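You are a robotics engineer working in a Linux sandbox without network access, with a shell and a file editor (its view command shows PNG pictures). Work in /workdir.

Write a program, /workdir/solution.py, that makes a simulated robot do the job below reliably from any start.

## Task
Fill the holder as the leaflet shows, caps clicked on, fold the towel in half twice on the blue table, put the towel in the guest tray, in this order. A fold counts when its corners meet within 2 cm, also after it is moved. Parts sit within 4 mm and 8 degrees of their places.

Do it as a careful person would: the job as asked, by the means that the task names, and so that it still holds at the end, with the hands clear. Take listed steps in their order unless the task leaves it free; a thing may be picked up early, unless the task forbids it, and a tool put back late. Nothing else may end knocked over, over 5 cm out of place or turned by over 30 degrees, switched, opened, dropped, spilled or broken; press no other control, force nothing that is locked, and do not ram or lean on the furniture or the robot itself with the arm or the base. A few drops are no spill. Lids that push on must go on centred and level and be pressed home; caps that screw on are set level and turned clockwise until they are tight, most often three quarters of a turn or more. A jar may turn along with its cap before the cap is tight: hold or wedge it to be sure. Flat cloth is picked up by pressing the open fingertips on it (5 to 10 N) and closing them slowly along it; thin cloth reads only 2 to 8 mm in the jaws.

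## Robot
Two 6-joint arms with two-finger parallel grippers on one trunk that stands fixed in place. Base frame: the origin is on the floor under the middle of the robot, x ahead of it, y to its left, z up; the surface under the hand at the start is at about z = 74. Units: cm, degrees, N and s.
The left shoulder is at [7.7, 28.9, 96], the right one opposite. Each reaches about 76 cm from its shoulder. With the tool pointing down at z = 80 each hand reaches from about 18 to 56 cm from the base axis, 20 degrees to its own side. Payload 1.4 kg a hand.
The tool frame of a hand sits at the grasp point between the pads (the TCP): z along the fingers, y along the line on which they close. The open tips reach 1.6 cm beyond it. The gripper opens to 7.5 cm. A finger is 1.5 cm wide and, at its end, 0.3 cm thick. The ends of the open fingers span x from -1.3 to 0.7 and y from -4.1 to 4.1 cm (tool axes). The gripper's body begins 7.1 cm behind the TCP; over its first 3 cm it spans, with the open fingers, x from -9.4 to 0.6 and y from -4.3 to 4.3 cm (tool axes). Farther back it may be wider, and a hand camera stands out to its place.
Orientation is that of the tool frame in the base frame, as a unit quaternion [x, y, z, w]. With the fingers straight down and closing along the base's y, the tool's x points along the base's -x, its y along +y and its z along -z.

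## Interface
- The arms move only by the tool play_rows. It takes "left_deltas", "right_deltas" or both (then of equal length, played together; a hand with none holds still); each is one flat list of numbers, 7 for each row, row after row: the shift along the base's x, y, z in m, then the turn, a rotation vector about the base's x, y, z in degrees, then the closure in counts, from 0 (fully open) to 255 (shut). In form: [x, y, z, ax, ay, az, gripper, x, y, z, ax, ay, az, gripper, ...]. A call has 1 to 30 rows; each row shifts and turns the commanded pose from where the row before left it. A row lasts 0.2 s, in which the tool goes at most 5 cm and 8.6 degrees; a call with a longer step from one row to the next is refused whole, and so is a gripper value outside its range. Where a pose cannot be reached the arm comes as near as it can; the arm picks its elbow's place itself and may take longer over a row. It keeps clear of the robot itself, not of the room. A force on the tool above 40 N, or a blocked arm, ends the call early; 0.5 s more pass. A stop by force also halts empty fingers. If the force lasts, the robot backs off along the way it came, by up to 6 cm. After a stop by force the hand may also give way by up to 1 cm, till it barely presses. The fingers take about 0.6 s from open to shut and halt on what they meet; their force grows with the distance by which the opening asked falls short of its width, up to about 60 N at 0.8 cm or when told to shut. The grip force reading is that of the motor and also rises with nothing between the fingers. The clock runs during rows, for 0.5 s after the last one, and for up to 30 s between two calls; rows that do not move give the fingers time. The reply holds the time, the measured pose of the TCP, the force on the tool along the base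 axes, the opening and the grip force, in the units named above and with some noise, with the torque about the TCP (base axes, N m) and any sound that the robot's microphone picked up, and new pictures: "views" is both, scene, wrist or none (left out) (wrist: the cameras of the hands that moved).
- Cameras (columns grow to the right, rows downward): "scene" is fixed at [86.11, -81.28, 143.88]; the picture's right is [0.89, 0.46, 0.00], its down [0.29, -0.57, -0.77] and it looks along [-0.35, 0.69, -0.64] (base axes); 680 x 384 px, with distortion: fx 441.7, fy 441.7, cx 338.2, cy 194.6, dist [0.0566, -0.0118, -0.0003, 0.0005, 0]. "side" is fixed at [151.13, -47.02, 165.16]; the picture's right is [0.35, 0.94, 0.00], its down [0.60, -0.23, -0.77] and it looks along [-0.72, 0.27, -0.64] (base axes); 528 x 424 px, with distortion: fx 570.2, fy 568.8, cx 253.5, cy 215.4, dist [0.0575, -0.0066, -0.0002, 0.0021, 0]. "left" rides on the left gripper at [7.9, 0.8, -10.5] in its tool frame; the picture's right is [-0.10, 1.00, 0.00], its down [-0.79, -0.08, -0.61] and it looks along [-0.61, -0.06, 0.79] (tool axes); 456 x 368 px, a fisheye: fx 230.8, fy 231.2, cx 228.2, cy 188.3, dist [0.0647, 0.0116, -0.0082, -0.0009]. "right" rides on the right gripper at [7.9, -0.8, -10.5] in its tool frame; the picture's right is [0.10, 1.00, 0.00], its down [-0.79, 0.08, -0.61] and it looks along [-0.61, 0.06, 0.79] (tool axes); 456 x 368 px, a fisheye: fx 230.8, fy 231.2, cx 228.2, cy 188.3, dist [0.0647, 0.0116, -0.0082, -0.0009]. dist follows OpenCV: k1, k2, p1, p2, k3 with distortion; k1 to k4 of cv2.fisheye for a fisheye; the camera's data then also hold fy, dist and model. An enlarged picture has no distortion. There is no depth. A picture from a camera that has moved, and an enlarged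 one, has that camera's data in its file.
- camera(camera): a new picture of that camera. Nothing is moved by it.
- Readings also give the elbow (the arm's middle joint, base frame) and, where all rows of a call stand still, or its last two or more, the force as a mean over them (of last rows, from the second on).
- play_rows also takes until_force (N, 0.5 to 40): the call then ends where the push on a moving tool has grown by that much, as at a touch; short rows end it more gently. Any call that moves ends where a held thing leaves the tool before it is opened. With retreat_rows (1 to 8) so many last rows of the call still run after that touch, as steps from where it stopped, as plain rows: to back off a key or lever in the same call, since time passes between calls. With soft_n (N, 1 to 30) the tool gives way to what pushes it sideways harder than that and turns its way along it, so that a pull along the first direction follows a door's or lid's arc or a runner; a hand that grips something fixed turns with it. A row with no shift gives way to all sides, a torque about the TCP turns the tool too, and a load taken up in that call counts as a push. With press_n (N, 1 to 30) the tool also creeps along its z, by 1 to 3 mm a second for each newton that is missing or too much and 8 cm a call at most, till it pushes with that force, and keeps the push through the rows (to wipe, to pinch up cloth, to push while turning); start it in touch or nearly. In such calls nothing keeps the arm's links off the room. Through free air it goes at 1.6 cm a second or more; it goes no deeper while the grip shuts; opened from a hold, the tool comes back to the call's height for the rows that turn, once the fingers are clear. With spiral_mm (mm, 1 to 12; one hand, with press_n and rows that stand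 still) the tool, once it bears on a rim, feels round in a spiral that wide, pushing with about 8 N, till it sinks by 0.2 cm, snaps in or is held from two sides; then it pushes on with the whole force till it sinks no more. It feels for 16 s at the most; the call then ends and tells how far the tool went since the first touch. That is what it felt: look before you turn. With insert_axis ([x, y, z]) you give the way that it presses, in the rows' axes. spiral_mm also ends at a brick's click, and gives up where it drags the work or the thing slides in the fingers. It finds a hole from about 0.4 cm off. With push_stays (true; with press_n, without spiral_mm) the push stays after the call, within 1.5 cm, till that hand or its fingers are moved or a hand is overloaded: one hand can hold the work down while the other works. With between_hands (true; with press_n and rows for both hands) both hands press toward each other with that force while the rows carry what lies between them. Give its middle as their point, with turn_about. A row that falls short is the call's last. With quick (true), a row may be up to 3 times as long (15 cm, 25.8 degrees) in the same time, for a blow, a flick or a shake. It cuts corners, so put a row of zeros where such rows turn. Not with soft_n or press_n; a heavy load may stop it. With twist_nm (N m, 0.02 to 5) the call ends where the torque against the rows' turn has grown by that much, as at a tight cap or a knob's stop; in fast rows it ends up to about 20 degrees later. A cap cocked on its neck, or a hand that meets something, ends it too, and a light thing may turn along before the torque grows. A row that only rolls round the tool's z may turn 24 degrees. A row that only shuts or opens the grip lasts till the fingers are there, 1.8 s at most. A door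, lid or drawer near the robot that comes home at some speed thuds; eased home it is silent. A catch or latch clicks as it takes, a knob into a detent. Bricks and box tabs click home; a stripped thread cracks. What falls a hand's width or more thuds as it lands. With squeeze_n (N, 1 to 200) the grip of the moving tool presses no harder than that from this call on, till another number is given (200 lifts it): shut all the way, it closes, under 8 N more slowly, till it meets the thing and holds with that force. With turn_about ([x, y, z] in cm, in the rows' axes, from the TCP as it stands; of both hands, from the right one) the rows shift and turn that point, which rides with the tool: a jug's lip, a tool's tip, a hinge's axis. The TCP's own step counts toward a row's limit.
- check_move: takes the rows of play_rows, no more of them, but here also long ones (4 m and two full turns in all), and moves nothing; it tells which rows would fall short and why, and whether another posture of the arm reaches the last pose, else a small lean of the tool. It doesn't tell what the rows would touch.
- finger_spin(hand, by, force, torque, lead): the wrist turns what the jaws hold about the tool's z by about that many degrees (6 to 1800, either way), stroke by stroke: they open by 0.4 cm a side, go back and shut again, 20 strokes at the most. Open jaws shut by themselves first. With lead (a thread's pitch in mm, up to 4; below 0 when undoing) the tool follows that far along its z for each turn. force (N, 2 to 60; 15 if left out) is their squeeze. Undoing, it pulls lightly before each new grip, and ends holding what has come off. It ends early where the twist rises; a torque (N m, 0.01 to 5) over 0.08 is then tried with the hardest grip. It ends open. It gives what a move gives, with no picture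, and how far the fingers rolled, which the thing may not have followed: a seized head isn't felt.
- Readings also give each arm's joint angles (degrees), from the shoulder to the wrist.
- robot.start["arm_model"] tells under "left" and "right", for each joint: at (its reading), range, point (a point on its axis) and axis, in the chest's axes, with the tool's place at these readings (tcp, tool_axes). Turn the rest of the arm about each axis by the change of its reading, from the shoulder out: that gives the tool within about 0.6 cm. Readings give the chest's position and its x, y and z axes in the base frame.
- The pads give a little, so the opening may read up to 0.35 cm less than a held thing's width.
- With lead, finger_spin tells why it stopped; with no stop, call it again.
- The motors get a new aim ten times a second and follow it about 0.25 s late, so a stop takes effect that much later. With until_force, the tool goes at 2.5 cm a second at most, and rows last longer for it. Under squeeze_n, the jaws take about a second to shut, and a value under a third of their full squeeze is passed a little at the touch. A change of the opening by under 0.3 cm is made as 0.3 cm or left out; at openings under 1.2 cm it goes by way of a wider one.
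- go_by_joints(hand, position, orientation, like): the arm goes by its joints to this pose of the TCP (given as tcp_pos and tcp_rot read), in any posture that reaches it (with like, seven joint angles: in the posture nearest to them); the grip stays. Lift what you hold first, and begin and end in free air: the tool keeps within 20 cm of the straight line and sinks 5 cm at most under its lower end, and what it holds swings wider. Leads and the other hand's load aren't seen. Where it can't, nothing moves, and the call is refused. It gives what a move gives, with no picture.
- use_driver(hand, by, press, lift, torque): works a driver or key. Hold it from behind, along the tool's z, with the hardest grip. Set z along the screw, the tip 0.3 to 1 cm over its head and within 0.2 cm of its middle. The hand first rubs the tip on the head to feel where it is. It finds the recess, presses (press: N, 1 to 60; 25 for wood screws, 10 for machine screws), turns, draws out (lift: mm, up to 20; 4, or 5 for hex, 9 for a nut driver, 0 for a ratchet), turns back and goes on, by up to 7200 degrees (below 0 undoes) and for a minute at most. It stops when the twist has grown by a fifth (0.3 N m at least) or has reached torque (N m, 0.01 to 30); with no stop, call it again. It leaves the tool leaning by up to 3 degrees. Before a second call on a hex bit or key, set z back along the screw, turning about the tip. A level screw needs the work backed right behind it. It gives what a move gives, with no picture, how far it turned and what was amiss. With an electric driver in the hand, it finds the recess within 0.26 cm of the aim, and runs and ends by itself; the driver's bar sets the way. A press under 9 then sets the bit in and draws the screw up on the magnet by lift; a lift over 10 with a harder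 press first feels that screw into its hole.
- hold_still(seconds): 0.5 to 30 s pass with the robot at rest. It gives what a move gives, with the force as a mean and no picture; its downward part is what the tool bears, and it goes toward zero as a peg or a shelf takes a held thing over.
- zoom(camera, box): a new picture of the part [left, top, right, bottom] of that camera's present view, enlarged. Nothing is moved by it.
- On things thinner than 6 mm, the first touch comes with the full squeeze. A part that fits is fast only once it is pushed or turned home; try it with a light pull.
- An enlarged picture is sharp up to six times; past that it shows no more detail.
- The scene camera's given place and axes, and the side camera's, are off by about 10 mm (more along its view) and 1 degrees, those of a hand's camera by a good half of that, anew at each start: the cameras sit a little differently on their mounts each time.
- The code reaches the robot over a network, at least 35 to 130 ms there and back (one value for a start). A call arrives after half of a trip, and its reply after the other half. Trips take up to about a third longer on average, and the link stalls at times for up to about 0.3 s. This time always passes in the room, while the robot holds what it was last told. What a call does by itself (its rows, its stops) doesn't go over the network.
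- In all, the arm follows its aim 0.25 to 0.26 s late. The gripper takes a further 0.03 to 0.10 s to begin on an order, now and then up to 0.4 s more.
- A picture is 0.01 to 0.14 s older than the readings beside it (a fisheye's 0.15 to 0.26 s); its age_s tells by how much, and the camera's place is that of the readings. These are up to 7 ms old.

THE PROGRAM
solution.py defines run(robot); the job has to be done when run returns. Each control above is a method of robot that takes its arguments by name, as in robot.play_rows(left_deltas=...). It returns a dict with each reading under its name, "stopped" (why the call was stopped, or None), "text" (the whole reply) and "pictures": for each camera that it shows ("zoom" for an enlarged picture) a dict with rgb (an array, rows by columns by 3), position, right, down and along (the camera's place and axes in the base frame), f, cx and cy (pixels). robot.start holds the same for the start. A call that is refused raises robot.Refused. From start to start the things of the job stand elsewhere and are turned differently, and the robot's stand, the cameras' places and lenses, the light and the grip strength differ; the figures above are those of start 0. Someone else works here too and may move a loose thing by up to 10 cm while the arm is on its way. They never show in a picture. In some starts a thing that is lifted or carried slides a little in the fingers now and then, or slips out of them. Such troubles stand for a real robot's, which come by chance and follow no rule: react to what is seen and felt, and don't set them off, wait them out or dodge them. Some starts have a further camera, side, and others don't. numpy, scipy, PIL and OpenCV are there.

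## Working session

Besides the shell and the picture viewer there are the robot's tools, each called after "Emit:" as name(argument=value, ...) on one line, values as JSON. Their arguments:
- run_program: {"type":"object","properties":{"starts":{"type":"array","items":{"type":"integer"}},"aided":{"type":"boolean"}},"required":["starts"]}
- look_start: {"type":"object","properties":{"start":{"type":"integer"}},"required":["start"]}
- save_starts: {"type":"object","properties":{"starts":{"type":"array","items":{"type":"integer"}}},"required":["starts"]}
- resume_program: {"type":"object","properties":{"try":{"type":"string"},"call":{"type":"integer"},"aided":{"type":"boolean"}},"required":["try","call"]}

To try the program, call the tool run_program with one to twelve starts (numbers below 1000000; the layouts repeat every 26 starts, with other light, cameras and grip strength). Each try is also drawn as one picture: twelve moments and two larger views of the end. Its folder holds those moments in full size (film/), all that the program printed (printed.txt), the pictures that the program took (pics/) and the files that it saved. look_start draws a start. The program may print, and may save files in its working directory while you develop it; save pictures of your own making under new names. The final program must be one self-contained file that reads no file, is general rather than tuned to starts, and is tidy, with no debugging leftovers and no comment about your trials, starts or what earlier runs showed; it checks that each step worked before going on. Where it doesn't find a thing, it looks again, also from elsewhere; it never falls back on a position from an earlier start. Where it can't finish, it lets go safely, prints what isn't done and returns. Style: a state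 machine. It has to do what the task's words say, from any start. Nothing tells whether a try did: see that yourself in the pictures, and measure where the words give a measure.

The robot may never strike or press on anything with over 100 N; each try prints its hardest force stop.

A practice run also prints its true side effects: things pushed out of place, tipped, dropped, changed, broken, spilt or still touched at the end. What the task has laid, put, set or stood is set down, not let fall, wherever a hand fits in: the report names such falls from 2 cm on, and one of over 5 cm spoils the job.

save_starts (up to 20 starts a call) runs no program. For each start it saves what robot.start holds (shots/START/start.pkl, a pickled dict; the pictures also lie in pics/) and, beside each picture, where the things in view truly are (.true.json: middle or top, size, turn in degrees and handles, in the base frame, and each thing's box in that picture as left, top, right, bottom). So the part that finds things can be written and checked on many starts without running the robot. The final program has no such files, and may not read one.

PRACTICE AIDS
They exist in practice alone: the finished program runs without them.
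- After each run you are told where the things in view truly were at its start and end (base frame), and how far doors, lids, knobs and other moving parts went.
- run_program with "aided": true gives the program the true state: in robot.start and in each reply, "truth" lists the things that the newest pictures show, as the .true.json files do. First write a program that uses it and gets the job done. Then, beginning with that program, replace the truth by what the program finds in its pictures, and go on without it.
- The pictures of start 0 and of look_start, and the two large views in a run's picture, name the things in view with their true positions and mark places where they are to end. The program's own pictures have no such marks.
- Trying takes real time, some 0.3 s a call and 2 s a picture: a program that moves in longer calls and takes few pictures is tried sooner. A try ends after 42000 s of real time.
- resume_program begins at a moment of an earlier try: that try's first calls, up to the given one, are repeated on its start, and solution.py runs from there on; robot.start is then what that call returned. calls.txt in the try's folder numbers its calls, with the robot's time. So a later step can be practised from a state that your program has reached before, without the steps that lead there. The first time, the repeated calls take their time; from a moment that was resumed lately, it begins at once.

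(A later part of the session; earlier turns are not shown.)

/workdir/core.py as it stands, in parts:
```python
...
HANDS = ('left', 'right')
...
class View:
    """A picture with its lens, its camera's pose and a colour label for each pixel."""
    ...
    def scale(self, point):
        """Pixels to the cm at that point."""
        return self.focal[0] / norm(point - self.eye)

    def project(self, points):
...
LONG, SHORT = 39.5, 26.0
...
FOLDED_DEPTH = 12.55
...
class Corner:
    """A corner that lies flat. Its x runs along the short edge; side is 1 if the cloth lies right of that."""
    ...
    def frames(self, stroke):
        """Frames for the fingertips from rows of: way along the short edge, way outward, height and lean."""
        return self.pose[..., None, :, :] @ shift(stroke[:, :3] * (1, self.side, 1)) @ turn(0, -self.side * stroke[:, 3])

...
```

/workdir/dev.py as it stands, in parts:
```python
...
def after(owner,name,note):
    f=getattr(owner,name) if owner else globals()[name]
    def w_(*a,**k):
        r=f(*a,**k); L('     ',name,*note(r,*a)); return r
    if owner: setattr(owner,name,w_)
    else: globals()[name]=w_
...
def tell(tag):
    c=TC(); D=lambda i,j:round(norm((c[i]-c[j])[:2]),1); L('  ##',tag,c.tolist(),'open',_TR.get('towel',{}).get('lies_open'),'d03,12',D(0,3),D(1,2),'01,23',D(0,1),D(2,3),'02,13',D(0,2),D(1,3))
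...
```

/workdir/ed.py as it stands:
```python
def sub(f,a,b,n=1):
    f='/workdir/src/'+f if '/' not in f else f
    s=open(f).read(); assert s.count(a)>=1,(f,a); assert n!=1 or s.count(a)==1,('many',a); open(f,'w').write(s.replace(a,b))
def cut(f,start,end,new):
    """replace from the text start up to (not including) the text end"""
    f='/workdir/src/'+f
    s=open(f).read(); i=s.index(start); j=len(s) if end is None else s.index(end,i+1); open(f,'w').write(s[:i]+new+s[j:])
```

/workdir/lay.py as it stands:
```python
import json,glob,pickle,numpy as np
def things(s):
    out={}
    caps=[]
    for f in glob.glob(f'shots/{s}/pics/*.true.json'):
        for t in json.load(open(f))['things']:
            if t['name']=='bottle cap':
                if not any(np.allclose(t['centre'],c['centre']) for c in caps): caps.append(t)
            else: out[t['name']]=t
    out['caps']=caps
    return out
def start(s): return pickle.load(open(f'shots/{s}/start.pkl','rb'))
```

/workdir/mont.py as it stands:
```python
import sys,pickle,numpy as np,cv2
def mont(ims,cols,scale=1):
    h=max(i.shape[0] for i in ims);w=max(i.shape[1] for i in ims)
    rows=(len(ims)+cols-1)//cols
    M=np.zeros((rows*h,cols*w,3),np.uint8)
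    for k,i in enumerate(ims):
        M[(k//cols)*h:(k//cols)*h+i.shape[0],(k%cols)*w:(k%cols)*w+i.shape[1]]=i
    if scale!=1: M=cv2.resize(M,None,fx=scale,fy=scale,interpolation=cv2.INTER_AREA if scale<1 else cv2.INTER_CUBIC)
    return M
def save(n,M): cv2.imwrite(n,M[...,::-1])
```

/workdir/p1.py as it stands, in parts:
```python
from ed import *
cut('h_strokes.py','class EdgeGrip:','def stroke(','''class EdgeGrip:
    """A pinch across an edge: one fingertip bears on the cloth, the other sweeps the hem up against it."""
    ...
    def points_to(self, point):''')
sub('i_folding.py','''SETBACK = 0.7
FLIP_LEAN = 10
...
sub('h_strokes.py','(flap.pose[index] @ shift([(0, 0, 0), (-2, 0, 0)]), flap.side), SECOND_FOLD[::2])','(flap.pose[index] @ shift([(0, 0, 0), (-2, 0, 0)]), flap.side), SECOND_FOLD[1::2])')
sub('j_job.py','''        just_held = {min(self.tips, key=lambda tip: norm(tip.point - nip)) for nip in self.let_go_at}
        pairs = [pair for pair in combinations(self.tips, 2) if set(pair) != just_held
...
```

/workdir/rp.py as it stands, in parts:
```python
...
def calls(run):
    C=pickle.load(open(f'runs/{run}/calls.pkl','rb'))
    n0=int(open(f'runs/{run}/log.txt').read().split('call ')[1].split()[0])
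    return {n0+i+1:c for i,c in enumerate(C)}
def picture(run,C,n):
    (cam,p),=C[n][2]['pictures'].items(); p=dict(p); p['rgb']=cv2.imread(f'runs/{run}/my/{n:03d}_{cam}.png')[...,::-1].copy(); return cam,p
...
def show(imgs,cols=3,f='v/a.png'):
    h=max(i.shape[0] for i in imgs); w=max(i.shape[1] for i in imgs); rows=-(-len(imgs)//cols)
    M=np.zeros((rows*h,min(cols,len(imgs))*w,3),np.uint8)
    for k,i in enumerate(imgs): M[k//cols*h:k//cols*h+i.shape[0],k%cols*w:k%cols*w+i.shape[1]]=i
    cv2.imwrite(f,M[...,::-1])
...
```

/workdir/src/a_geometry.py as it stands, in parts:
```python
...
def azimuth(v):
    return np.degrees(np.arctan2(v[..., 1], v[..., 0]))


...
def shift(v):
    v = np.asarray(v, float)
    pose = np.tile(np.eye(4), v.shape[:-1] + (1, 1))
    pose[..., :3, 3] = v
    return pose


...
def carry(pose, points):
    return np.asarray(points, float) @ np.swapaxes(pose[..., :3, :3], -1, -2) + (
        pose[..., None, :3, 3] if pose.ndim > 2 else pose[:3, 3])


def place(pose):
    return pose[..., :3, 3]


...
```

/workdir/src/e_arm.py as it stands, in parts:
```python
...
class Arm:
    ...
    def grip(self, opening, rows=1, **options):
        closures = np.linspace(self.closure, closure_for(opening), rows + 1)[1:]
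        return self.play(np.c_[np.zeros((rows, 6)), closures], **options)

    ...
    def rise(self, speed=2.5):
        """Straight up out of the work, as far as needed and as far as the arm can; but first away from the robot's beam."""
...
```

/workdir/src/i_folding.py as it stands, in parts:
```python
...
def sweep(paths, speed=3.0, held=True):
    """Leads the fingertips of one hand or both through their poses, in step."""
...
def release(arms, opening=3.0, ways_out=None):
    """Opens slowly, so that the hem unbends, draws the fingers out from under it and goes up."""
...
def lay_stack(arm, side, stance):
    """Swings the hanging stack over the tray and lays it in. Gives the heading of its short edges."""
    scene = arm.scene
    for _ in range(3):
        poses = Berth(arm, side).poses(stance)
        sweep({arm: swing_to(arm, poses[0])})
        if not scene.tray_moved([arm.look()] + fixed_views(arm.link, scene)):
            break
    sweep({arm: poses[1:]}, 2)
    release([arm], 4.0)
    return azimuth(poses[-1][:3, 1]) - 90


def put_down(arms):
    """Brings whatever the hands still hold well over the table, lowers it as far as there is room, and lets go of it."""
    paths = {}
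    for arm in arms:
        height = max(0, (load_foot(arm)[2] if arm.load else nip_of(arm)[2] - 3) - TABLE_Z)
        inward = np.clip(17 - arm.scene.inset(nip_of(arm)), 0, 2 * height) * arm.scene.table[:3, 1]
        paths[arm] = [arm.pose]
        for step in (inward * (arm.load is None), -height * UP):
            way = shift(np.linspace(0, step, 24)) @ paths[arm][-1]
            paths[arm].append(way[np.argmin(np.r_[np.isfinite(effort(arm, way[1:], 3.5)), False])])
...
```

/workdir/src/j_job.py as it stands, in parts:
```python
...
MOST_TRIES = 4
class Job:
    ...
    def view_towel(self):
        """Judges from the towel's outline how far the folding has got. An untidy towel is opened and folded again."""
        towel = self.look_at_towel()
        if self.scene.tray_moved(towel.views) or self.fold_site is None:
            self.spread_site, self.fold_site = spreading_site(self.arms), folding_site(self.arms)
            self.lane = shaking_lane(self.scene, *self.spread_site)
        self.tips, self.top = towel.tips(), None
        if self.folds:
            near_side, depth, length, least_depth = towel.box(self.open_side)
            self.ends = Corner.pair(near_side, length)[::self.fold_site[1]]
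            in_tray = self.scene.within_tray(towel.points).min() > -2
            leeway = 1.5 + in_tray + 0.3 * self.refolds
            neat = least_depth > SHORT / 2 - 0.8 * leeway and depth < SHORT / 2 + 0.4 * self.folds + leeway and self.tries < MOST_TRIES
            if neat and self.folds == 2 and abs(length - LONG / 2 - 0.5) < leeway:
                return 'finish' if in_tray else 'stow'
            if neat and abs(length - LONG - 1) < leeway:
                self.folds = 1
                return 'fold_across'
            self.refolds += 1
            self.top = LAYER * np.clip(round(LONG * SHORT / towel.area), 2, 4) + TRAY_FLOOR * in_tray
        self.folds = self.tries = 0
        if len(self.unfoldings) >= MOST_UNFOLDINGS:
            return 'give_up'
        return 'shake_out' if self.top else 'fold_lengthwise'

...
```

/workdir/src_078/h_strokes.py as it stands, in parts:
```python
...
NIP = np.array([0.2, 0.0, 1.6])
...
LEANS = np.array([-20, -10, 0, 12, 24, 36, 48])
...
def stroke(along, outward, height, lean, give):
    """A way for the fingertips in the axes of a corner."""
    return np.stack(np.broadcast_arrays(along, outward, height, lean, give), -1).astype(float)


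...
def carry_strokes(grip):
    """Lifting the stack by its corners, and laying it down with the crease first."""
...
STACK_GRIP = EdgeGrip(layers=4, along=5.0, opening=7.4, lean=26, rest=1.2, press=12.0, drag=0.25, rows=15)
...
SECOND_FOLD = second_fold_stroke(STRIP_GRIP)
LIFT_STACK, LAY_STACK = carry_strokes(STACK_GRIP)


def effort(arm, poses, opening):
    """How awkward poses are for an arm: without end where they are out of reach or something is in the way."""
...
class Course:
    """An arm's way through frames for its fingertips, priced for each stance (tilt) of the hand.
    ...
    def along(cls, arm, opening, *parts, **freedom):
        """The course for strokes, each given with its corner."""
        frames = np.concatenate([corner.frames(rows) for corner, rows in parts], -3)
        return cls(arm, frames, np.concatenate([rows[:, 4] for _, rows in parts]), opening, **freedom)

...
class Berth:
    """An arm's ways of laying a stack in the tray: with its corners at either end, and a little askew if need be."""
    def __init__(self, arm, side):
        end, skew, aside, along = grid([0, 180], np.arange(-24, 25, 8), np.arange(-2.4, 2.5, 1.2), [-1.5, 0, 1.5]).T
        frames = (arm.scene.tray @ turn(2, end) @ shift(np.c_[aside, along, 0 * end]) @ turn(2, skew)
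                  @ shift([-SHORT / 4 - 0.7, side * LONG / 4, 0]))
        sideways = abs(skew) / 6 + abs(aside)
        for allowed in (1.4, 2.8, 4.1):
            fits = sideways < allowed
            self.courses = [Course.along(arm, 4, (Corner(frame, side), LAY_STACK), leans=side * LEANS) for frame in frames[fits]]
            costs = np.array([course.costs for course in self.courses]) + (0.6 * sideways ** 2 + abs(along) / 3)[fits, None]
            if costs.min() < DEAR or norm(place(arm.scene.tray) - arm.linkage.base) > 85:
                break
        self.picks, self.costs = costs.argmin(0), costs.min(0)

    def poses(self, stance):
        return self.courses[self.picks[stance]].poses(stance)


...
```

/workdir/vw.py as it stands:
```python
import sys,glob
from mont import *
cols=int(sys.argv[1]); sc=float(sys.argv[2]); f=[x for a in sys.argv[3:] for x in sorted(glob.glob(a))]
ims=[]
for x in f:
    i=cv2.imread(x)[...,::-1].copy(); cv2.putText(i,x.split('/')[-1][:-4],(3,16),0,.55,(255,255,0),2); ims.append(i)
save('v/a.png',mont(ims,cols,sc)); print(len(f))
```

```bash
cd /workdir && for r in 201 208 204; do ls runs/079_start$r/o*stow* | sed 's/.*\///' | tr '\n' ' '; echo; grep "nip_hem ## op 7\|## box.*tray [-0-9]\?[0-9]\.[0-9]$" runs/079_start$r/log.txt | cut -c1-250; done
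```

```text
o0381_stow_si.png o0383_stow_si.png o0385_stow_si.png o0390_stow_si.png o0695_stow_si.png o0697_stow_si.png o0699_stow_si.png o0704_stow_si.png 
      nip_hem ## op 7.4 right calls 6 gap 1.12 49.8 stray [0.1 0. ] nip [ 5.  -3.   0.1] tilt 13 side -1 {0: [2.5, 0.3, 0.6], 1: [2.4, 0.7, 1.1], 2: [0.6, -0.7, 4.6], 3: [3.3, 0.2, 0.2]}
  ## box [13.5 20.  12.6] tray 1.2
      nip_hem ## op 7.4 right calls 6 gap 1.38 48.4 stray [0.  0.1] nip [ 4.9 -3.   0.1] tilt 13 side -1 {0: [2.3, -0.3, 1.6], 1: [1.8, 0.1, 0.7], 2: [2.9, -0.0, 0.2], 3: [1.8, -0.6, 4.5]}
  ## box [13.7 20.  12.5] tray 1.1
o0440_stow_si.png o0442_stow_si.png o0444_stow_si.png o0449_stow_si.png o0732_stow_si.png o0734_stow_si.png o0736_stow_si.png o0741_stow_si.png 
      nip_hem ## op 7.4 right calls 6 gap 1.25 57.4 stray [-0.  0.] nip [ 5.  -3.5  0.1] tilt 35 side -1 {0: [2.4, -1.5, 0.2], 1: [2.3, -0.8, 4.2], 2: [2.8, -1.9, 1.6], 3: [2.5, -1.9, 1.0]}
  ## box [15.4 19.8 13.6] tray 0.2
      nip_hem ## op 7.4 right calls 6 gap 1.12 59.8 stray [-0.2  0.2] nip [ 4.8 -3.3  0.1] tilt 35 side -1 {0: [2.3, -2.1, 1.0], 1: [2.2, -1.0, 1.5], 2: [1.8, -0.9, 4.1], 3: [2.3, -2.6, 0.5]}
  ## box [14.9 19.7 12.5] tray 1.4
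o0449_stow_si.png o0451_stow_si.png o0453_stow_si.png o0458_stow_si.png o0635_stow_si.png o0637_stow_si.png o0639_stow_si.png o0644_stow_si.png 
      nip_hem ## op 7.4 right calls 6 gap 1.48 45.3 stray [-0.1  0.3] nip [ 4.8 -2.9  0.2] tilt -3 side -1 {0: [0.9, -0.8, 0.7], 1: [1.6, 0.1, 1.0], 2: [0.9, -1.3, 5.2], 3: [1.1, -0.7, 0.2]}
  ## box [13.6 20.  12.7] tray 1.5
      nip_hem ## op 7.4 right calls 7 gap 1.29 46.0 stray [-0.   0.2] nip [ 5.3 -3.8  0.7] tilt 5 side -1 {0: [1.1, -3.0, 0.9], 1: [2.6, -1.5, 5.6], 2: [1.1, -1.3, 2.0], 3: [1.8, -1.9, 0.7]}
  ## box [13.3 19.4 12.2] tray 1.1
```

```bash
cd /workdir && python vw.py 4 0.8 'runs/079_start201/o0695*' 'runs/079_start201/o0699*' 'runs/079_start201/o0704*' 'runs/079_start201/my/71[01]_right*' 'runs/079_start208/o0440*' 'runs/079_start208/o0444*' 'runs/079_start208/o0449*' 'runs/079_start208/my/45[56]_right*' 'runs/079_start204/o0449*' 'runs/079_start204/o0453*' 'runs/079_start204/o0458*' 'runs/079_start204/my/46[45]_right*'
```

```text
11
```

View /workdir/v/a.png

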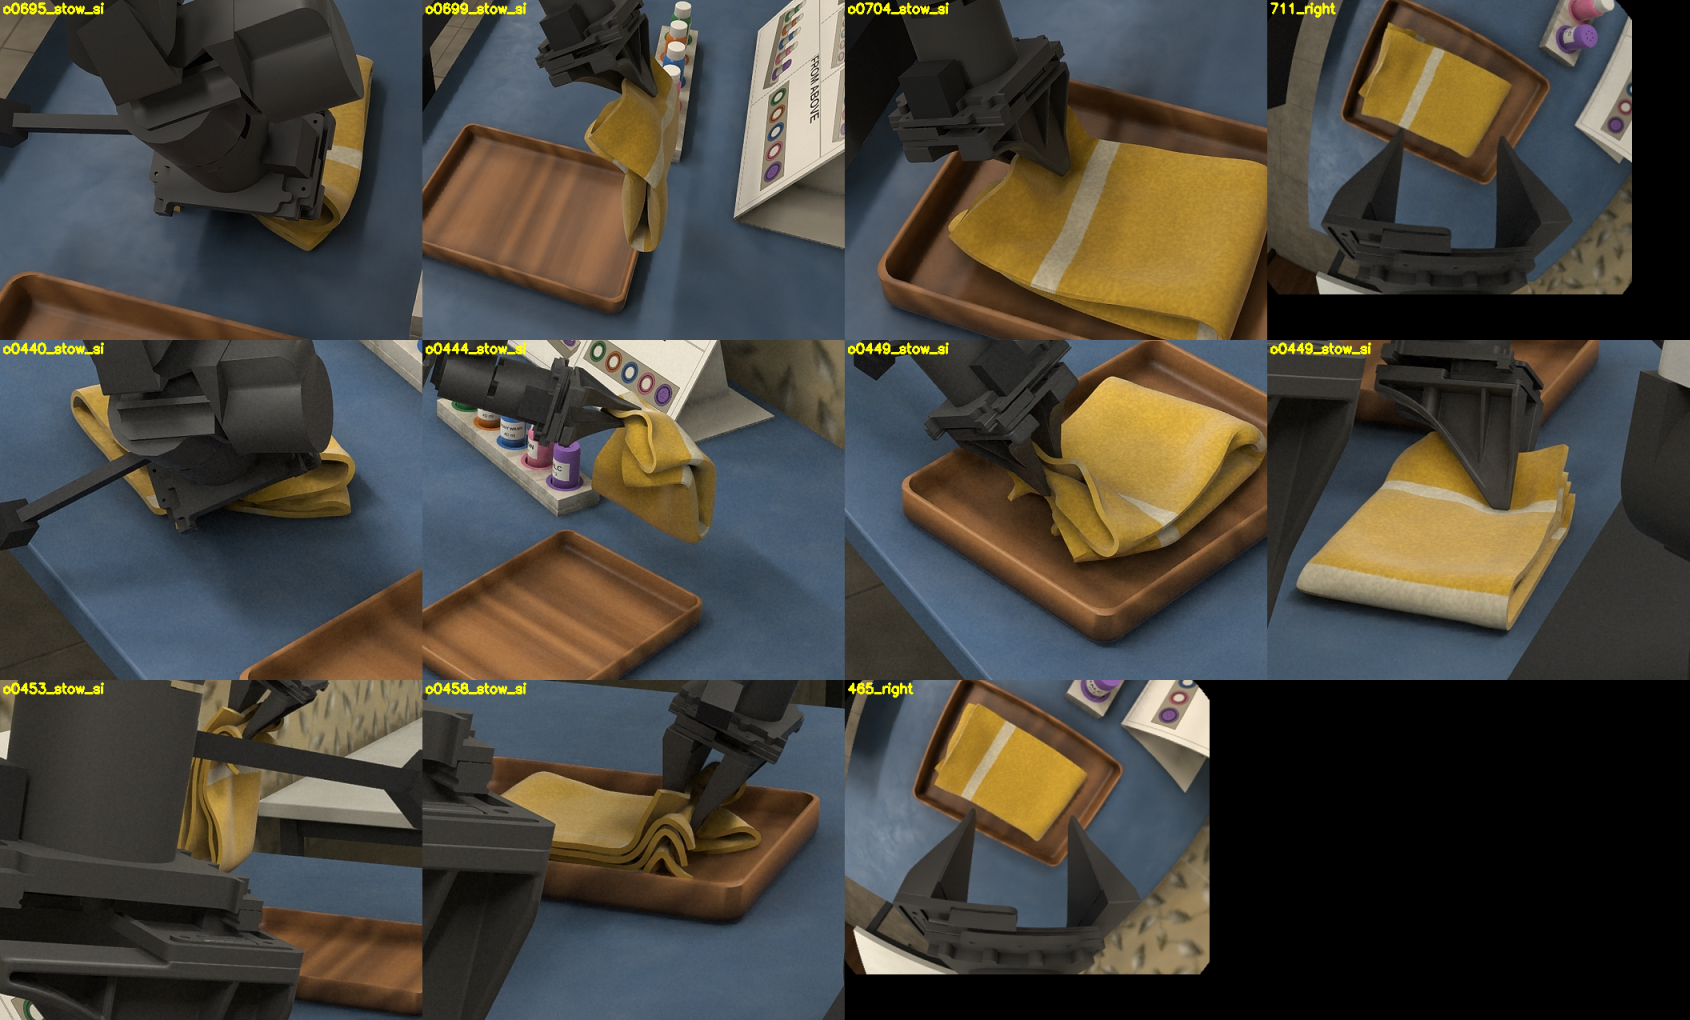

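```bash
cd /workdir && cat > q31.py <<'E'
import sys,glob,re,ast,numpy as np
from itertools import combinations
for d in sorted(sum((glob.glob('runs/%s_*'%a) for a in sys.argv[1:]),[])):
    out=[]; last=None; gap=''
    for l in open(d+'/log.txt'):
        if '## view' in l:
            c=np.array(ast.literal_eval(l[l.index('[['):l.index(']]')+2])); nxt=l.split('-> ')[1].split()[0]
            w=max(np.hypot(*(c[i]-c[j])[:2]) for i,j in combinations(range(4),2)); adj=max(np.hypot(*(c[i]-c[i-1])[:2]) for i in range(4))
        if 'nip_hem ## op 7' in l: gap=l.split('gap ')[1].split()[0]
        if '## box' in l:
            b=l[l.index('['):l.index(']')+1]
            if w>20: out=[b]; 
            else: out.append('%s %.1f/%.1f z%.1f'%(b,w,adj,c[:,2].max()-74))
            if nxt not in('fold_across','stow') and out: print(d[-3:],*out,gap,nxt); out=[]; gap=''
E
python q31.py 064 079 | grep -v "^... \[[^]]*\] [0-9./]* z[0-9.]*  shake"
```

```text
168 [13.1 40.6 12.3] [13.3 20.4 12.7] 1.3/1.3 z2.4 [13.5 20.  12.3] 2.0/1.9 z3.5 0.98 finish
170 [13.1 40.4 12.3] [14.1 20.4 13.3] 1.3/1.3 z2.2 [14.8 20.2 12. ] 2.6/2.2 z2.1 0.9 finish
173 [13.2 40.2 12.5] [13.3 20.4 12.7] 1.7/1.7 z2.5 [14.3 20.4 12.5] 1.5/1.3 z2.9 1.12 finish
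173 [13.5 40.9 12.5] [14.2 20.5 13. ] 2.1/2.1 z1.9 [14.5 20.8 13.5] 2.2/2.2 z2.4 1.12 finish
175 [13.7 40.3 12.4] [13.2 20.  12.3] 1.2/1.2 z2.1 [13.  19.5 11.6] 1.3/1.3 z2.7 1.11 finish
175 [13.3 39.9 12.5] [13.3 20.1 12.5] 1.4/1.4 z2.5 [13.1 19.8 12. ] 1.3/1.1 z2.9 1.17 finish
178 [13.1 40.6 12.6] [13.5 20.5 12.7] 1.6/1.6 z2.2 [13.7 20.  11.5] 1.5/1.5 z2.6 1.13 finish
178 [12.9 40.5 12.5] [13.5 20.6 13. ] 1.8/1.8 z2.8 [13.8 19.8 13.1] 2.0/1.7 z3.3 1.19 finish
180 [13.2 40.8 12.4] [13.  20.  12.2] 1.2/1.2 z2.2 [13.3 19.9 12.6] 2.1/2.1 z2.9 0.99 finish
180 [13.1 41.  12.7] [13.2 19.8 12.3] 1.4/1.2 z2.3 [13.4 19.9 12.4] 1.7/1.4 z2.8 1.15 finish
184 [13.2 40.3 12.5] [13.  20.5 12.5] 1.2/1.2 z2.6 [13.6 19.8 12.6] 1.2/1.1 z2.9 1.15 finish
184 [13.2 40.6 12.6] [13.2 20.2 12.4] 1.1/1.1 z2.3 [13.2 19.8 12.6] 1.1/1.1 z2.6 1.15 finish
185 [13.  40.8 12.5] [14.  20.2 13. ] 1.5/1.5 z2.3 [14.3 19.7 13. ] 1.3/1.0 z2.8 1.1 finish
186 [13.1 40.1 12.5] [13.3 21.  12.7] 2.8/2.8 z2.3 [14.6 20.  14.1] 1.7/1.6 z2.6 1.12 finish
189 [13.2 40.5 12.5] [14.  20.4 13.2] 1.4/1.4 z2.1 [14.  21.8 11.4] 1.4/1.3 z3.0 1.13 finish
191 [13.5 40.6 12.4] [13.8 20.8 12.8] 1.8/1.7 z2.3 [13.5 20.3 12.2] 1.6/1.5 z2.6 1.14 finish
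191 [13.2 40.5 12.5] [13.2 20.3 12.5] 1.7/1.7 z2.3 [13.8 19.7 12. ] 1.5/1.5 z2.9 1.08 finish
193 [13.2 40.8 12.6] [16.4 20.9 14.6] 3.7/3.7 z2.8  shake_out
194 [13.  41.4 12. ] [13.6 20.8 12.8] 1.8/1.8 z2.8 [13.8 20.4 12.5] 2.0/1.5 z3.0 1.15 finish
194 [13.2 40.3 12.7] [13.4 20.1 12.7] 1.2/1.0 z2.4 [13.8 19.9 12.6] 1.3/1.0 z2.8 1.3 finish
197 [13.2 41.  12.7] [14.8 20.6 13. ] 2.1/2.1 z2.6 [14.7 20.5 13.1] 2.7/2.4 z3.2 1.13 finish
199 [13.4 40.3 12.5] [13.3 20.4 12.7] 1.6/1.6 z2.3 [13.9 19.6 12.5] 1.7/1.2 z2.8 1.11 finish
199 [13.6 41.2 12.6] [13.3 20.4 12.7] 2.0/2.0 z1.9 [13.9 20.4 12.8] 1.6/1.6 z2.4 1.14 finish
201 [13.2 40.6 12.7] [13.5 20.3 12.7] 1.8/1.8 z2.6 [13.5 20.  12.6] 1.8/1.8 z3.1 1.12 finish
201 [12.9 40.  12.5] [13.6 20.5 12.9] 1.6/1.6 z2.0 [13.7 20.  12.5] 1.9/1.6 z4.9 1.38 finish
204 [13.1 40.6 12.6] [13.  20.3 12.4] 1.5/1.5 z2.4 [13.6 20.  12.7] 2.1/2.1 z4.3 1.48 finish
204 [12.8 40.8 12.3] [13.  20.  12.4] 1.3/1.3 z2.7 [13.3 19.4 12.2] 1.4/1.4 z3.0 1.29 finish
206 [12.9 41.  12.2] [13.8 20.6 12.7] 1.9/1.9 z2.6 [13.8 19.7 12.9] 1.6/1.1 z2.9 1.1 finish
206 [13.  41.3 12.5] [13.  20.3 12.3] 1.6/1.6 z2.7 [13.3 19.9 12.3] 1.5/1.5 z3.4 1.23 finish
208 [13.1 40.7 12.3] [13.6 20.4 13.1] 1.6/1.6 z2.2 [15.4 19.8 13.6] 1.8/1.8 z5.0 1.25 finish
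208 [13.1 40.  12.5] [13.5 20.4 12.7] 1.4/1.4 z2.3 [14.9 19.7 12.5] 1.5/1.1 z2.8 1.12 finish
212 [13.1 40.2 12.6] [13.5 20.2 12.9] 1.6/1.5 z1.9 [13.8 19.9 13. ] 1.4/1.3 z2.5 1.44 finish
215 [13.4 40.6 12.6] [13.8 20.4 12.6] 1.6/1.6 z2.3 [13.6 21.4 12.6] 1.9/1.2 z2.3 1.09 finish
```

```bash
cd /workdir && cat q25.py; ls runs/079_start201/film; grep -n "camera" runs/079_start208/log.txt | awk -F'[: ]' '$2>449 && $2<462' | cut -c1-60; grep -n "camera" runs/079_start204/log.txt | awk -F'[: ]' '$2>458 && $2<469' | cut -c1-60;  grep -n "camera" runs/079_start201/log.txt | tail -4 | cut -c1-60
```

```text
"""crops round the true corners in hand pictures: q25.py RUN:CALL..."""
import pickle,sys,glob,cv2,numpy as np
from rp import *
ims=[]
for a in sys.argv[1:]:
    r,n=a.split(':'); r=glob.glob(f'runs/{r}*')[0]; C=pickle.load(open(r+'/calls.pkl','rb')); n0=int(next(l for l in open(r+'/log.txt') if l[:1].isdigit()).split()[0]); k=0
    for n in range(int(n),n0+len(C)):
        c=C[n-n0]
        if c[0]=='camera' and c[1]['camera'] in HANDS:
            cam=c[1]['camera']; p=dict(c[2]['pictures'][cam]); p['rgb']=cv2.imread(f'{r}/my/{n:03d}_{cam}.png')[...,::-1].copy(); v=View(p)
            t=np.array([t for t in c[2]['truth'] if 'towel' in t['name']][0]['own_corners']); x,y=v.project(t.mean(0))
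            ims.append(cv2.resize(cv2.getRectSubPix(p['rgb'],(150,150),(float(x),float(y)+25)),None,fx=3,fy=3,interpolation=cv2.INTER_CUBIC)); k+=1
            if k==2: break
show(ims,4)
00_0s.png
01_50s.png
02_98s.png
03_154s.png
04_240s.png
05_376s.png
06_588s.png
07_647s.png
08_808s.png
09_1001s.png
10_1233s.png
11_1313s.png
638:453 camera side survey_towel>fixed_views>picture
639:454 camera scene survey_towel>fixed_views>picture
642:457 camera right _look2>look>picture
644:459 camera right _look2>look>picture
649:460 camera side survey_towel>fixed_views>picture
650:461 camera scene survey_towel>fixed_views>picture
644:462 camera side survey_towel>fixed_views>picture
645:463 camera scene survey_towel>fixed_views>picture
647:465 camera right _look2>look>picture
649:467 camera right _look2>look>picture
654:468 camera side survey_towel>fixed_views>picture
998:708 camera side survey_towel>fixed_views>picture
999:709 camera scene survey_towel>fixed_views>picture
1001:711 camera right _look2>look>picture
1003:713 camera right _look2>look>picture
```

```bash
cd /workdir && python - <<'E'
from rp import *
ims=[]
for run,ns in (('079_start208',(453,454,457,459)),('079_start204',(462,463,465,467)),('079_start201',(708,709,711,713))):
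    C=calls(run)
    for n in ns:
        cam,p=picture(run,C,n); v=View(p); t=np.array([t for t in C[n][2]['truth'] if 'towel' in t['name']][0]['own_corners']).mean(0); x,y=v.project(t); s=int(v.scale(t)*18)
        ims.append(cv2.resize(cv2.getRectSubPix(p['rgb'],(s,s),(float(x),float(y)+(15 if cam in HANDS else 0))),(300,300),interpolation=cv2.INTER_CUBIC))
show(ims,4)
E
```

```text
(no output)
```

View /workdir/v/a.png

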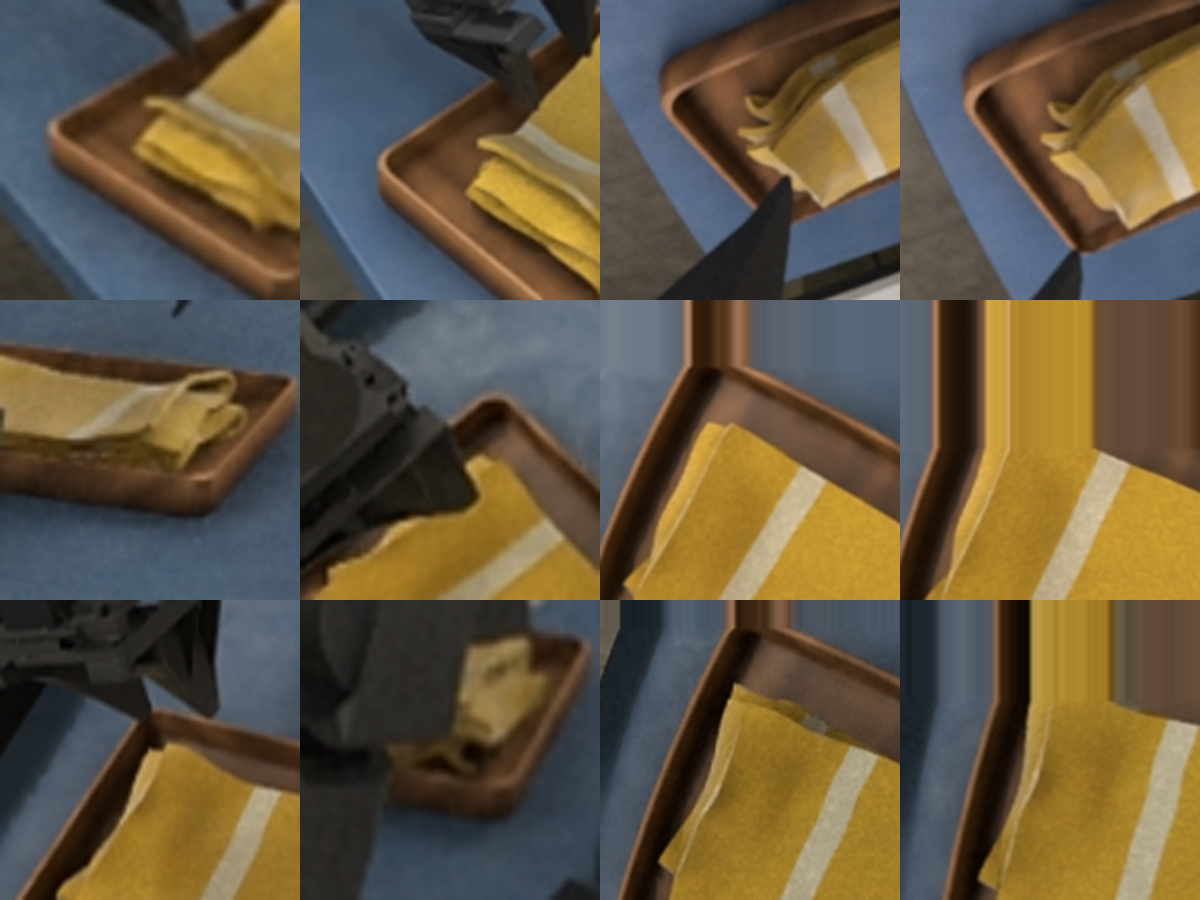

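```bash
cd /workdir && python - <<'E'
from ed import *
sub('h_strokes.py','''LIFT_STACK, LAY_STACK = carry_strokes(STACK_GRIP)
''','''LIFT_STACK, LAY_STACK = carry_strokes(STACK_GRIP)
PATS = stroke([4.5, 4.5, 4.5, 2, 2, 2], [-3, -3, -3, -2, -2, -2], [6, 2, 5, 5, 2, 6], 0, 0)
''')
sub('h_strokes.py','''            self.courses = [Course.along(arm, 4, (Corner(frame, side), LAY_STACK), leans=side * LEANS) for frame in frames[fits]]
''','''            self.corners = [Corner(frame, side) for frame in frames[fits]]
            self.courses = [Course.along(arm, 4, (corner, LAY_STACK), leans=side * LEANS) for corner in self.corners]
''')
sub('h_strokes.py','''    def poses(self, stance):
        return self.courses[self.picks[stance]].poses(stance)
''','''    def plan(self, stance):
        """The hand's poses, and where the stack's corners will lie."""
        return self.courses[self.picks[stance]].poses(stance), self.corners[self.picks[stance]]
''')
sub('i_folding.py','''        poses = Berth(arm, side).poses(stance)
''','''        poses, corner = Berth(arm, side).plan(stance)
''')
sub('i_folding.py','''    release([arm], 4.0)
    return azimuth(poses[-1][:3, 1]) - 90
''','''    release([arm], 4.0)
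    pat_down(arm, corner, poses[-1])
    return corner.heading


def pat_down(arm, corner, pose):
    """Pats the end that was pinched, so that no ripple stays in its lowest layer."""
    poses = shift(place(corner.frames(PATS)) - carry(pose, NIP)) @ pose
    if np.isfinite(effort(arm, poses, 1.2)).all():
        arm.grip(1.2)
        sweep({arm: poses}, 1.2, held=False)
        arm.rise()
''')
cut('j_job.py','''            leeway = 1.5 + in_tray''','''            if neat and self.folds == 2''','''            leeway = 1.5 + in_tray + 0.3 * self.refolds
            neat = least_depth > SHORT / 2 - 0.8 * leeway and depth < FOLDED_DEPTH + 0.7 * in_tray + leeway and self.tries < MOST_TRIES
''')
s=open('dev.py').read()
s+='''after(None,'pat_down',lambda r,*a:(tell('patted') or '',))\n'''
open('dev.py','w').write(s)
E
python build.py dev.py x1.py && timeout 500 python mock2.py 058_start107 396 | tail -5; cat st.py; sed -n '/^def detect/,/^def match_plan/p' src/b_vision.py
```

```text
view_towel
"""corner statistics of folds: st.py RUN..."""
from rp import *
import re
def main(run):
    lines=open(f'runs/{run}/log.txt').read().split('\n'); st=None; order=None; prev=None
    for l in lines:
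        if l.startswith('=='): st=l.split()[1]; n=int(l.split()[3])
        if '## view area' in l or '## released' in l: c=np.array(eval(re.search(r'\[\[.*?\]\]',l).group()))
        if l.startswith('== fold_across'):
            job=snap(run,n); flap,end=job.ends
            if prev is None and 'c' not in dir(): c=np.array([t for t in start(run)['truth'] if 'towel' in t['name']][0]['own_corners'])
            d=norm((c-end.point)[:,:2]); i=np.argsort(d); e=sorted(i[:2],key=lambda k:c[k,2]); f=sorted(i[2:],key=lambda k:-c[k,2]); order=e+f
            h=azimuth(c[f].mean(0)-c[e].mean(0))+90*end.side; F=flat_pose(*c[e[0],:2],h); side=end.side
            loc=lambda c,F:(carry(inverse(F),c[order])*(1,side,1))
            q=loc(c,F); print('\n'+run[-7:],n,'1:',q[1,:2].round(1),(q[2]-q[3])[:2].round(1),'len %.1f'%-q[3,1],end=' ')
        if '## released' in l and order and st=='fold_across': print('2:',*loc(c,F).round(1),end=' ')
        if l.startswith('== view_towel') and prev=='stow' and order:
            job=snap(run,n); G=flat_pose(*c[order[0],:2],job.open_side); q=loc(c,G); 
            if (place(job.scene.tray)-c[order[0]])@G[:3,0]<0: q[:,:2]*=-1
            print('3:',*q[1:].round(1),end=' ')
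        if l.startswith('=='): prev=st
for a in sys.argv[1:]:
    for r in sorted(glob.glob(f'runs/{a}*')): main(r[5:])
print()
def detect(view, kind, fallen=False):
    """All things of a kind that stand on the table or, if they may have fallen, lie there."""
    _, _, stats, centres = cv2.connectedComponentsWithStats((view.labels == kind).astype(np.uint8))
    found, reach = [], 1.2 if kind == CAP else 3
    for area, centre in zip(stats[1:, 4], centres[1:]):
        if area < 8 or view.ray(centre)[2] > -0.12:
            continue
        point = view.on_plane(centre, TABLE_Z + middle_of(kind)[2])
        if norm(point[:2] - (25, 0)) > 85 or not 1.5 < area / view.scale(point) ** 2 < (14 if kind == CAP else 70):
            continue
        matches = [best_match(view, kind, shift(at_height(point, TABLE_Z)), reach)]
        if fallen and view.scale(point) * width_of(kind) > (16 if kind == CAP else 12):
            foot = at_height(view.on_plane(centre, TABLE_Z + width_of(kind) / 2), TABLE_Z)
            lying = [best_match(view, kind, resting(kind, foot, heading, 90), reach) for heading in range(0, 360, 15)]
            matches += sorted(lying, key=lambda match: -match[1])[:4]
        sightings = [Sighting(view, kind, pose, score) for pose, score in matches if score > (0.3 if fallen else 0.42)]
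        found += [sighting for sighting in sightings if sighting.fit > 0.4]
    found.sort(key=lambda sighting: sighting.attitude / 900 - sighting.quality)
    apart = 2 if kind == CAP else 4
    return [sighting for index, sighting in enumerate(found)
            if all(norm(sighting.point(view) - better.point(view)) > apart for better in found[:index])]


def match_plan(views, z, template, centre, reach, yaws, cell=0.5):Traceback (most recent call last):
  File "/workdir/mock2.py", line 8, in <module>
    '''); exec(src)
          ~~~~^^^^^
  File "<string>", line 30, in <module>
  File "/workdir/solution.py", line 3183, in g
    try: r=f(self)
           ~^^^^^^
  File "/workdir/solution.py", line 3065, in fold_across
    fold_across(self.arms, *self.ends)
    ~~~~~~~~~~~^^^^^^^^^^^^^^^^^^^^^^^
  File "/workdir/solution.py", line 2728, in fold_across
    take_hold(pinch)
    ~~~~~~~~~^^^^^^^
  File "/workdir/solution.py", line 3234, in take_hold
    n=ncall(); _take_hold(*P)
               ~~~~~~~~~~^^^^
  File "/workdir/solution.py", line 2615, in take_hold
    pinch.hover()
    ~~~~~~~~~~~^^
  File "/workdir/solution.py", line 2568, in hover
    self.aim()
    ~~~~~~~~^^
  File "/workdir/solution.py", line 2561, in aim
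    self.corner = sight_corner(self.arm, self.corner, self.grip.layers)
                  ~~~~~~~~~~~~^^^^^^^^^^^^^^^^^^^^^^^^^^^^^^^^^^^^^^^^^
  File "/workdir/solution.py", line 3147, in w_
    r=f(*a,**k); L('     ',name,*note(r,*a)); return r
  File "/workdir/solution.py", line 2545, in sight_corner
    if layers == 2 and view.label_at(carry(seen.pose, [-0.5, 0, 1])) == UNSEEN:
                       ^^^^^^^^^^^^^
AttributeError: 'NoneType' object has no attribute 'label_at'
```

```bash
cd /workdir && sed -n '1,215p' src/f_holder.py
```

```text
# ---------------------------------------------------------------------------------------------
# Looking round, and carrying bottles and caps
# ---------------------------------------------------------------------------------------------

# The fingers' slant against a thing's own axis, and their tilt in the room that the table allows.
SLANTS = (-135, -90, -46, -40, -32, -22, -12, 0, 10, 20, 30, 38, 45, 50, 52.5, 54.5, 60, 65, 90, 135)
TILT_RANGE = (-46, 65)
SWIVELS = np.arange(-105, 106, 15)
CAMERA_ON_TOOL = np.array([7.9, 0, -10.5])
FREE_SIGHT = np.array([-0.26, 0, 0.965])
CAP_SEAT = 6.2
# Where the load is first set on a rim, along and across the hand's heading: a soft wrist slides it ahead.
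STARTS = ((-0.22, 0, 0), (-0.22, 0.3, 0), (-0.22, -0.3, 0))


def in_sight(poses, target):
    """Whether the hand's camera sees the target past the robot's body."""
    return body_gap(np.linspace(place(poses @ shift(CAMERA_ON_TOOL)), target, 16, axis=-2)).min(-1) > 0.5


def viewpoints(arm, target, distances=(22, 28, 35)):
    """Free poses, with their joint angles, from which the hand's camera sees the target past the fingers."""
    swivel, tilt, roll, distance = grid([-70, -35, 0, 35, 70], [-30, -15, 0, 20, 40], [-45, 0, 45], distances).T
    poses = tool_pose(target, arm.heading_to(target) + swivel, tilt, roll)
    poses = poses @ shift(-CAMERA_ON_TOOL - np.outer(distance, FREE_SIGHT))
    angles, slack = arm.reach(poses)
    poses, angles = poses[slack > 4], angles[slack > 4]
    free = (arm.room(angles) > 1.5) & in_sight(poses, target)
    return poses[free], angles[free]


def look_at(arm, target, distances=(22, 28, 35), novelty=1.0, steep=0.0):
    """Looks at a point from a posture that is near at hand yet unlike the earlier ones."""
    poses, angles = viewpoints(arm, target, distances)
    earlier = np.array([shot[1] for shot in arm.calibration.shots[arm.hand]])
    news = norm((angles[:, None] - earlier) * (1.5, 1.5, 1.5, 1, 1, 0.6)).min(1)
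    slant = np.degrees(np.arccos(unit(place(poses @ shift(CAMERA_ON_TOOL)) - target)[:, 2]))
    for index in np.argsort(0.3 * norm(angles - arm.angles) - novelty * np.minimum(news, 70) + steep * slant)[:3]:
        try:
            arm.route(angles[index])
        except Trouble:
            continue
        arm.travel(poses[index], FULL_OPENING if arm.load is None else None)
        return arm.look()
    return None


def look_with_either(arms, target, novelty, steep=0.0):
    """A picture of a point by the hand that is better placed for it, or none."""
    for arm in sorted(arms, key=lambda arm: abs(norm(target[:2] - arm.linkage.base[:2]) - 25)):
        if len(viewpoints(arm, target)[0]) or norm(place(arm.other.pose) - target) < 35:
            arm.other.park()
            arm.rise()
            view = look_at(arm, target, (28, 34, 40) if steep else (22, 28, 35), novelty, steep)
            if view:
                return [view]
    return []


def grasp_on(kind, slant):
    """The tool's pose in a thing's axes: a bottle is held by its far end, a cap with the very tips."""
    flip = 180.0 * (abs(slant) > 90)
    slant = wrap(slant - flip)
    sine, cosine = np.sin(np.radians(slant)), np.cos(np.radians(slant))
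    if kind == CAP:
        height, back = 0.4 + 0.65 * abs(sine) + 1.6 * cosine, 0.9 * sine
    else:
        height, back = np.where(abs(slant) > 47, 4.9, 4.3), 0.55 * sine
    middle = middle_of(kind)
    return shift(middle) @ turn(1, flip) @ tool_pose(np.stack([-back, 0 * back, height], -1) - middle, 0, slant)


def stances(arm, foot, attitude, heading=None):
    """Headings and attitudes under which a thing can be gripped; a thing yet to be laid points away."""
    around = arm.heading_to(foot) + SWIVELS
    if attitude != 90:
        return grid(np.r_[around, 0, 90 * arm.linkage.side], [attitude])
    if heading is None:
        return np.r_[grid(around[abs(SWIVELS) < 80], [90]), grid(around[abs(SWIVELS) > 100], [-90])]
    return np.array([[heading, 90], [heading + 180, -90]])


def grasp_options(arms, kind, foot, margin, skip, attitude=0, heading=None):
    """For each hand and slant, the cheapest stance in which the hand can come down on a thing here."""
    options = {}
    for arm in arms:
        choices = np.array([(slant, *stance) for slant in SLANTS for stance in stances(arm, foot, attitude, heading)
                            if TILT_RANGE[0] <= wrap(slant - stance[1]) <= TILT_RANGE[1]])
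        slant, headings, attitudes = choices.T
        poses = resting(kind, foot, headings, attitudes) @ grasp_on(kind, slant)
        rise = CEILING + 1.5 - foot[2] if foot[2] < CEILING - 3 else 4.5
        angles, slack = arm.reach(raised(poses, np.linspace(0, 1, 5)[:, None] * rise))
        slack = np.minimum(slack[:3].min(0), slack.min(0) + 1.2)
        usable = np.flatnonzero(slack > 0.6)
        if not len(usable):
            continue
        opening = width_of(kind) + margin
        centres, radii = arm.balls(angles[:, usable], opening, loaded=False)
        things = np.minimum(arm.scene.gap(centres, skip), centres[..., 2] - TABLE_Z + 0.2 + 9 * (radii < 1.3)) - radii
        things = things.min((0, 2))
        body, least = (arm.body_room(angles[:, usable], opening, guard).min(0) for guard in (0.9, 0.2))
        towel = (arm.scene.heap_gap(centres[0]) - radii).min(-1)
        costs = (1.5 / np.clip(things, 0.1, 2.5) + 0.5 / np.clip(body, 0.1, 2) + 12 * np.clip(0.1 - body, 0, 1)
                 + 0.8 * np.clip(1 - towel, 0, 4)
                 + 6 / np.clip(slack[usable], 1, 12) + abs(wrap(slant - attitudes)[usable] - 5) / 25
                 + abs(wrap(headings[usable] - arm.heading_to(foot))) / 90
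                 + 6 * ~in_sight(raised(poses[usable], 2.0), foot + UP))
        for index in np.argsort(-costs):
            if things[index] > 0.3 and least[index] > 0.1:
                options[arm, slant[usable[index]]] = (costs[index], choices[usable[index], 1:])
    return options


class Carry:
    """One way to take a thing from where it rests to a target: hand, slant and both stances."""

    def __init__(self, thing, key, pick, target, put, final):
        self.thing, (self.arm, self.slant), self.target, self.final = thing, key, target, final
        self.cost, self.pick, self.put = pick[0] + put[0], pick[1], put[1]
        self.setbacks, self.snaps = 0, self.arm.link.snaps

    @property
    def snapped(self):
        return self.thing.kind == CAP and self.final and self.arm.link.snaps > self.snaps


def pick_options(arms, thing):
    scene = arms[0].scene
    return grasp_options(arms, thing.kind, scene.foot(thing), 2.4, [thing], thing.attitude, scene.heading(thing))


def cheapest_carry(thing, picks, target, puts, final=False):
    carries = [Carry(thing, key, picks[key], target, puts[key], final) for key in picks if key in puts]
    return min(carries, key=lambda way: way.cost, default=None)


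def relay(arms, thing, picks, puts=None, attitude=0):
    """A carry to a free place on the table; with `puts`, one from which another grasp reaches the goal."""
    scene = arms[0].scene
    spots = grid(np.arange(24, 66, 3), np.arange(-30, 60, 3), [TABLE_Z])
    room = np.minimum(scene.gap(spots + UP, [thing]), scene.heap_gap(spots + UP)) - 2.5 * (attitude == 90)
    free = (room > 3.5) & (scene.inset(spots) > 5)
    awkward = -2 * np.minimum(room, 7)
    for options in (picks, puts) if puts else (picks,):
        usual = [abs(norm(spots[:, :2] - arm.linkage.base[:2]) - (26 if attitude else 42 + 0.3 * slant))
                 for arm, slant in options if attitude or abs(slant) < 90]
        awkward = awkward + np.maximum(np.min(usual or [0], 0), 2 if attitude else 6)
    best, tried = None, []
    for target in spots[free][np.argsort(awkward[free])]:
        if all(norm(target - other) > 4 for other in tried):
            tried.append(target)
            there = grasp_options(arms, thing.kind, target, 2.4, [thing], attitude)
            way = cheapest_carry(thing, picks, target, there)
            onward = cheapest_carry(thing, there, None, puts) if puts else way
            if way and onward and (best is None or way.cost + onward.cost < best.cost):
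                way.cost += onward.cost
                best = way
        if len(tried) >= (8 if best else 30):
            break
    return best


def plan_carry(arms, thing, target, bottle):
    """The best next carry of a thing toward its target: straight there, or by way of the table."""
    picks, puts = pick_options(arms, thing), grasp_options(arms, thing.kind, target, 1.0, [thing, bottle])
    if not picks or not puts:
        return None
    way = cheapest_carry(thing, picks, target, puts, True)
    if way is None or way.cost > 14:
        other = relay(arms, thing, picks, puts)
        way = other if way is None or (other and other.cost < way.cost - 2) else way
    if way is None and thing.attitude:
        way = relay(arms, thing, picks) or relay(arms, thing, picks, puts, 90) or relay(arms, thing, picks, None, 90)
    return way


def pick_up(way):
    """Comes down on a thing, looking on the way, grips it and lifts it."""
    arm, thing, scene = way.arm, way.thing, way.arm.scene
    opening, planned = width_of(thing.kind) + 2.4, scene.foot(thing)
    lay, attitude = scene.heading(thing), thing.attitude
    nominal = grasp_on(thing.kind, way.slant)

    def grasp():
        turned = wrap(scene.heading(thing) - lay) * (attitude == 90)
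        moved = norm(scene.foot(thing) - planned) > 1.5 or abs(turned) > 20 or thing.attitude != attitude
        if moved or thing not in scene.things:
            raise Trouble(f'the {NAMES[thing.kind]} is not as it was seen before')
        return resting(thing.kind, scene.foot(thing), way.pick[0] + turned, way.pick[1]) @ nominal

    arm.other.park()
    views = [] if in_sight(raised(grasp(), 2.0), planned + UP) else [look_at(arm, planned, novelty=0)]
    arm.travel(arm.lifted(grasp(), opening), opening)
    views.append(arm.look())
    arm.approach(raised(grasp(), 3.5 if attitude == 90 else 2.0))
    views.append(arm.look())
    if not any(view and scene.shows(view, thing) for view in views):
        scene.lose(thing, planned)
    arm.approach(grasp(), 1.0)
    arm.look()
    if norm(arm.miss(grasp())) > 0.25:
        arm.line(grasp())
    arm.grip(0, squeeze_n=45 if thing.kind == CAP else 30)
    if abs(arm.gap - width_of(thing.kind) + 0.15) > 0.5:
        gap = arm.gap
        arm.grip(opening)
        scene.lose(thing, planned)
        raise Trouble(f'the fingers closed to {gap} cm on the {NAMES[thing.kind]}')
    error = difference(np.eye(4), inverse(arm.pose) @ grasp())
    arm.load, arm.grasp = thing, twist(error * (1, 0, 1, 0, 1, 0)) @ inverse(nominal)
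    scene.things.remove(thing)
    arm.rise()
    check_load(arm)
```

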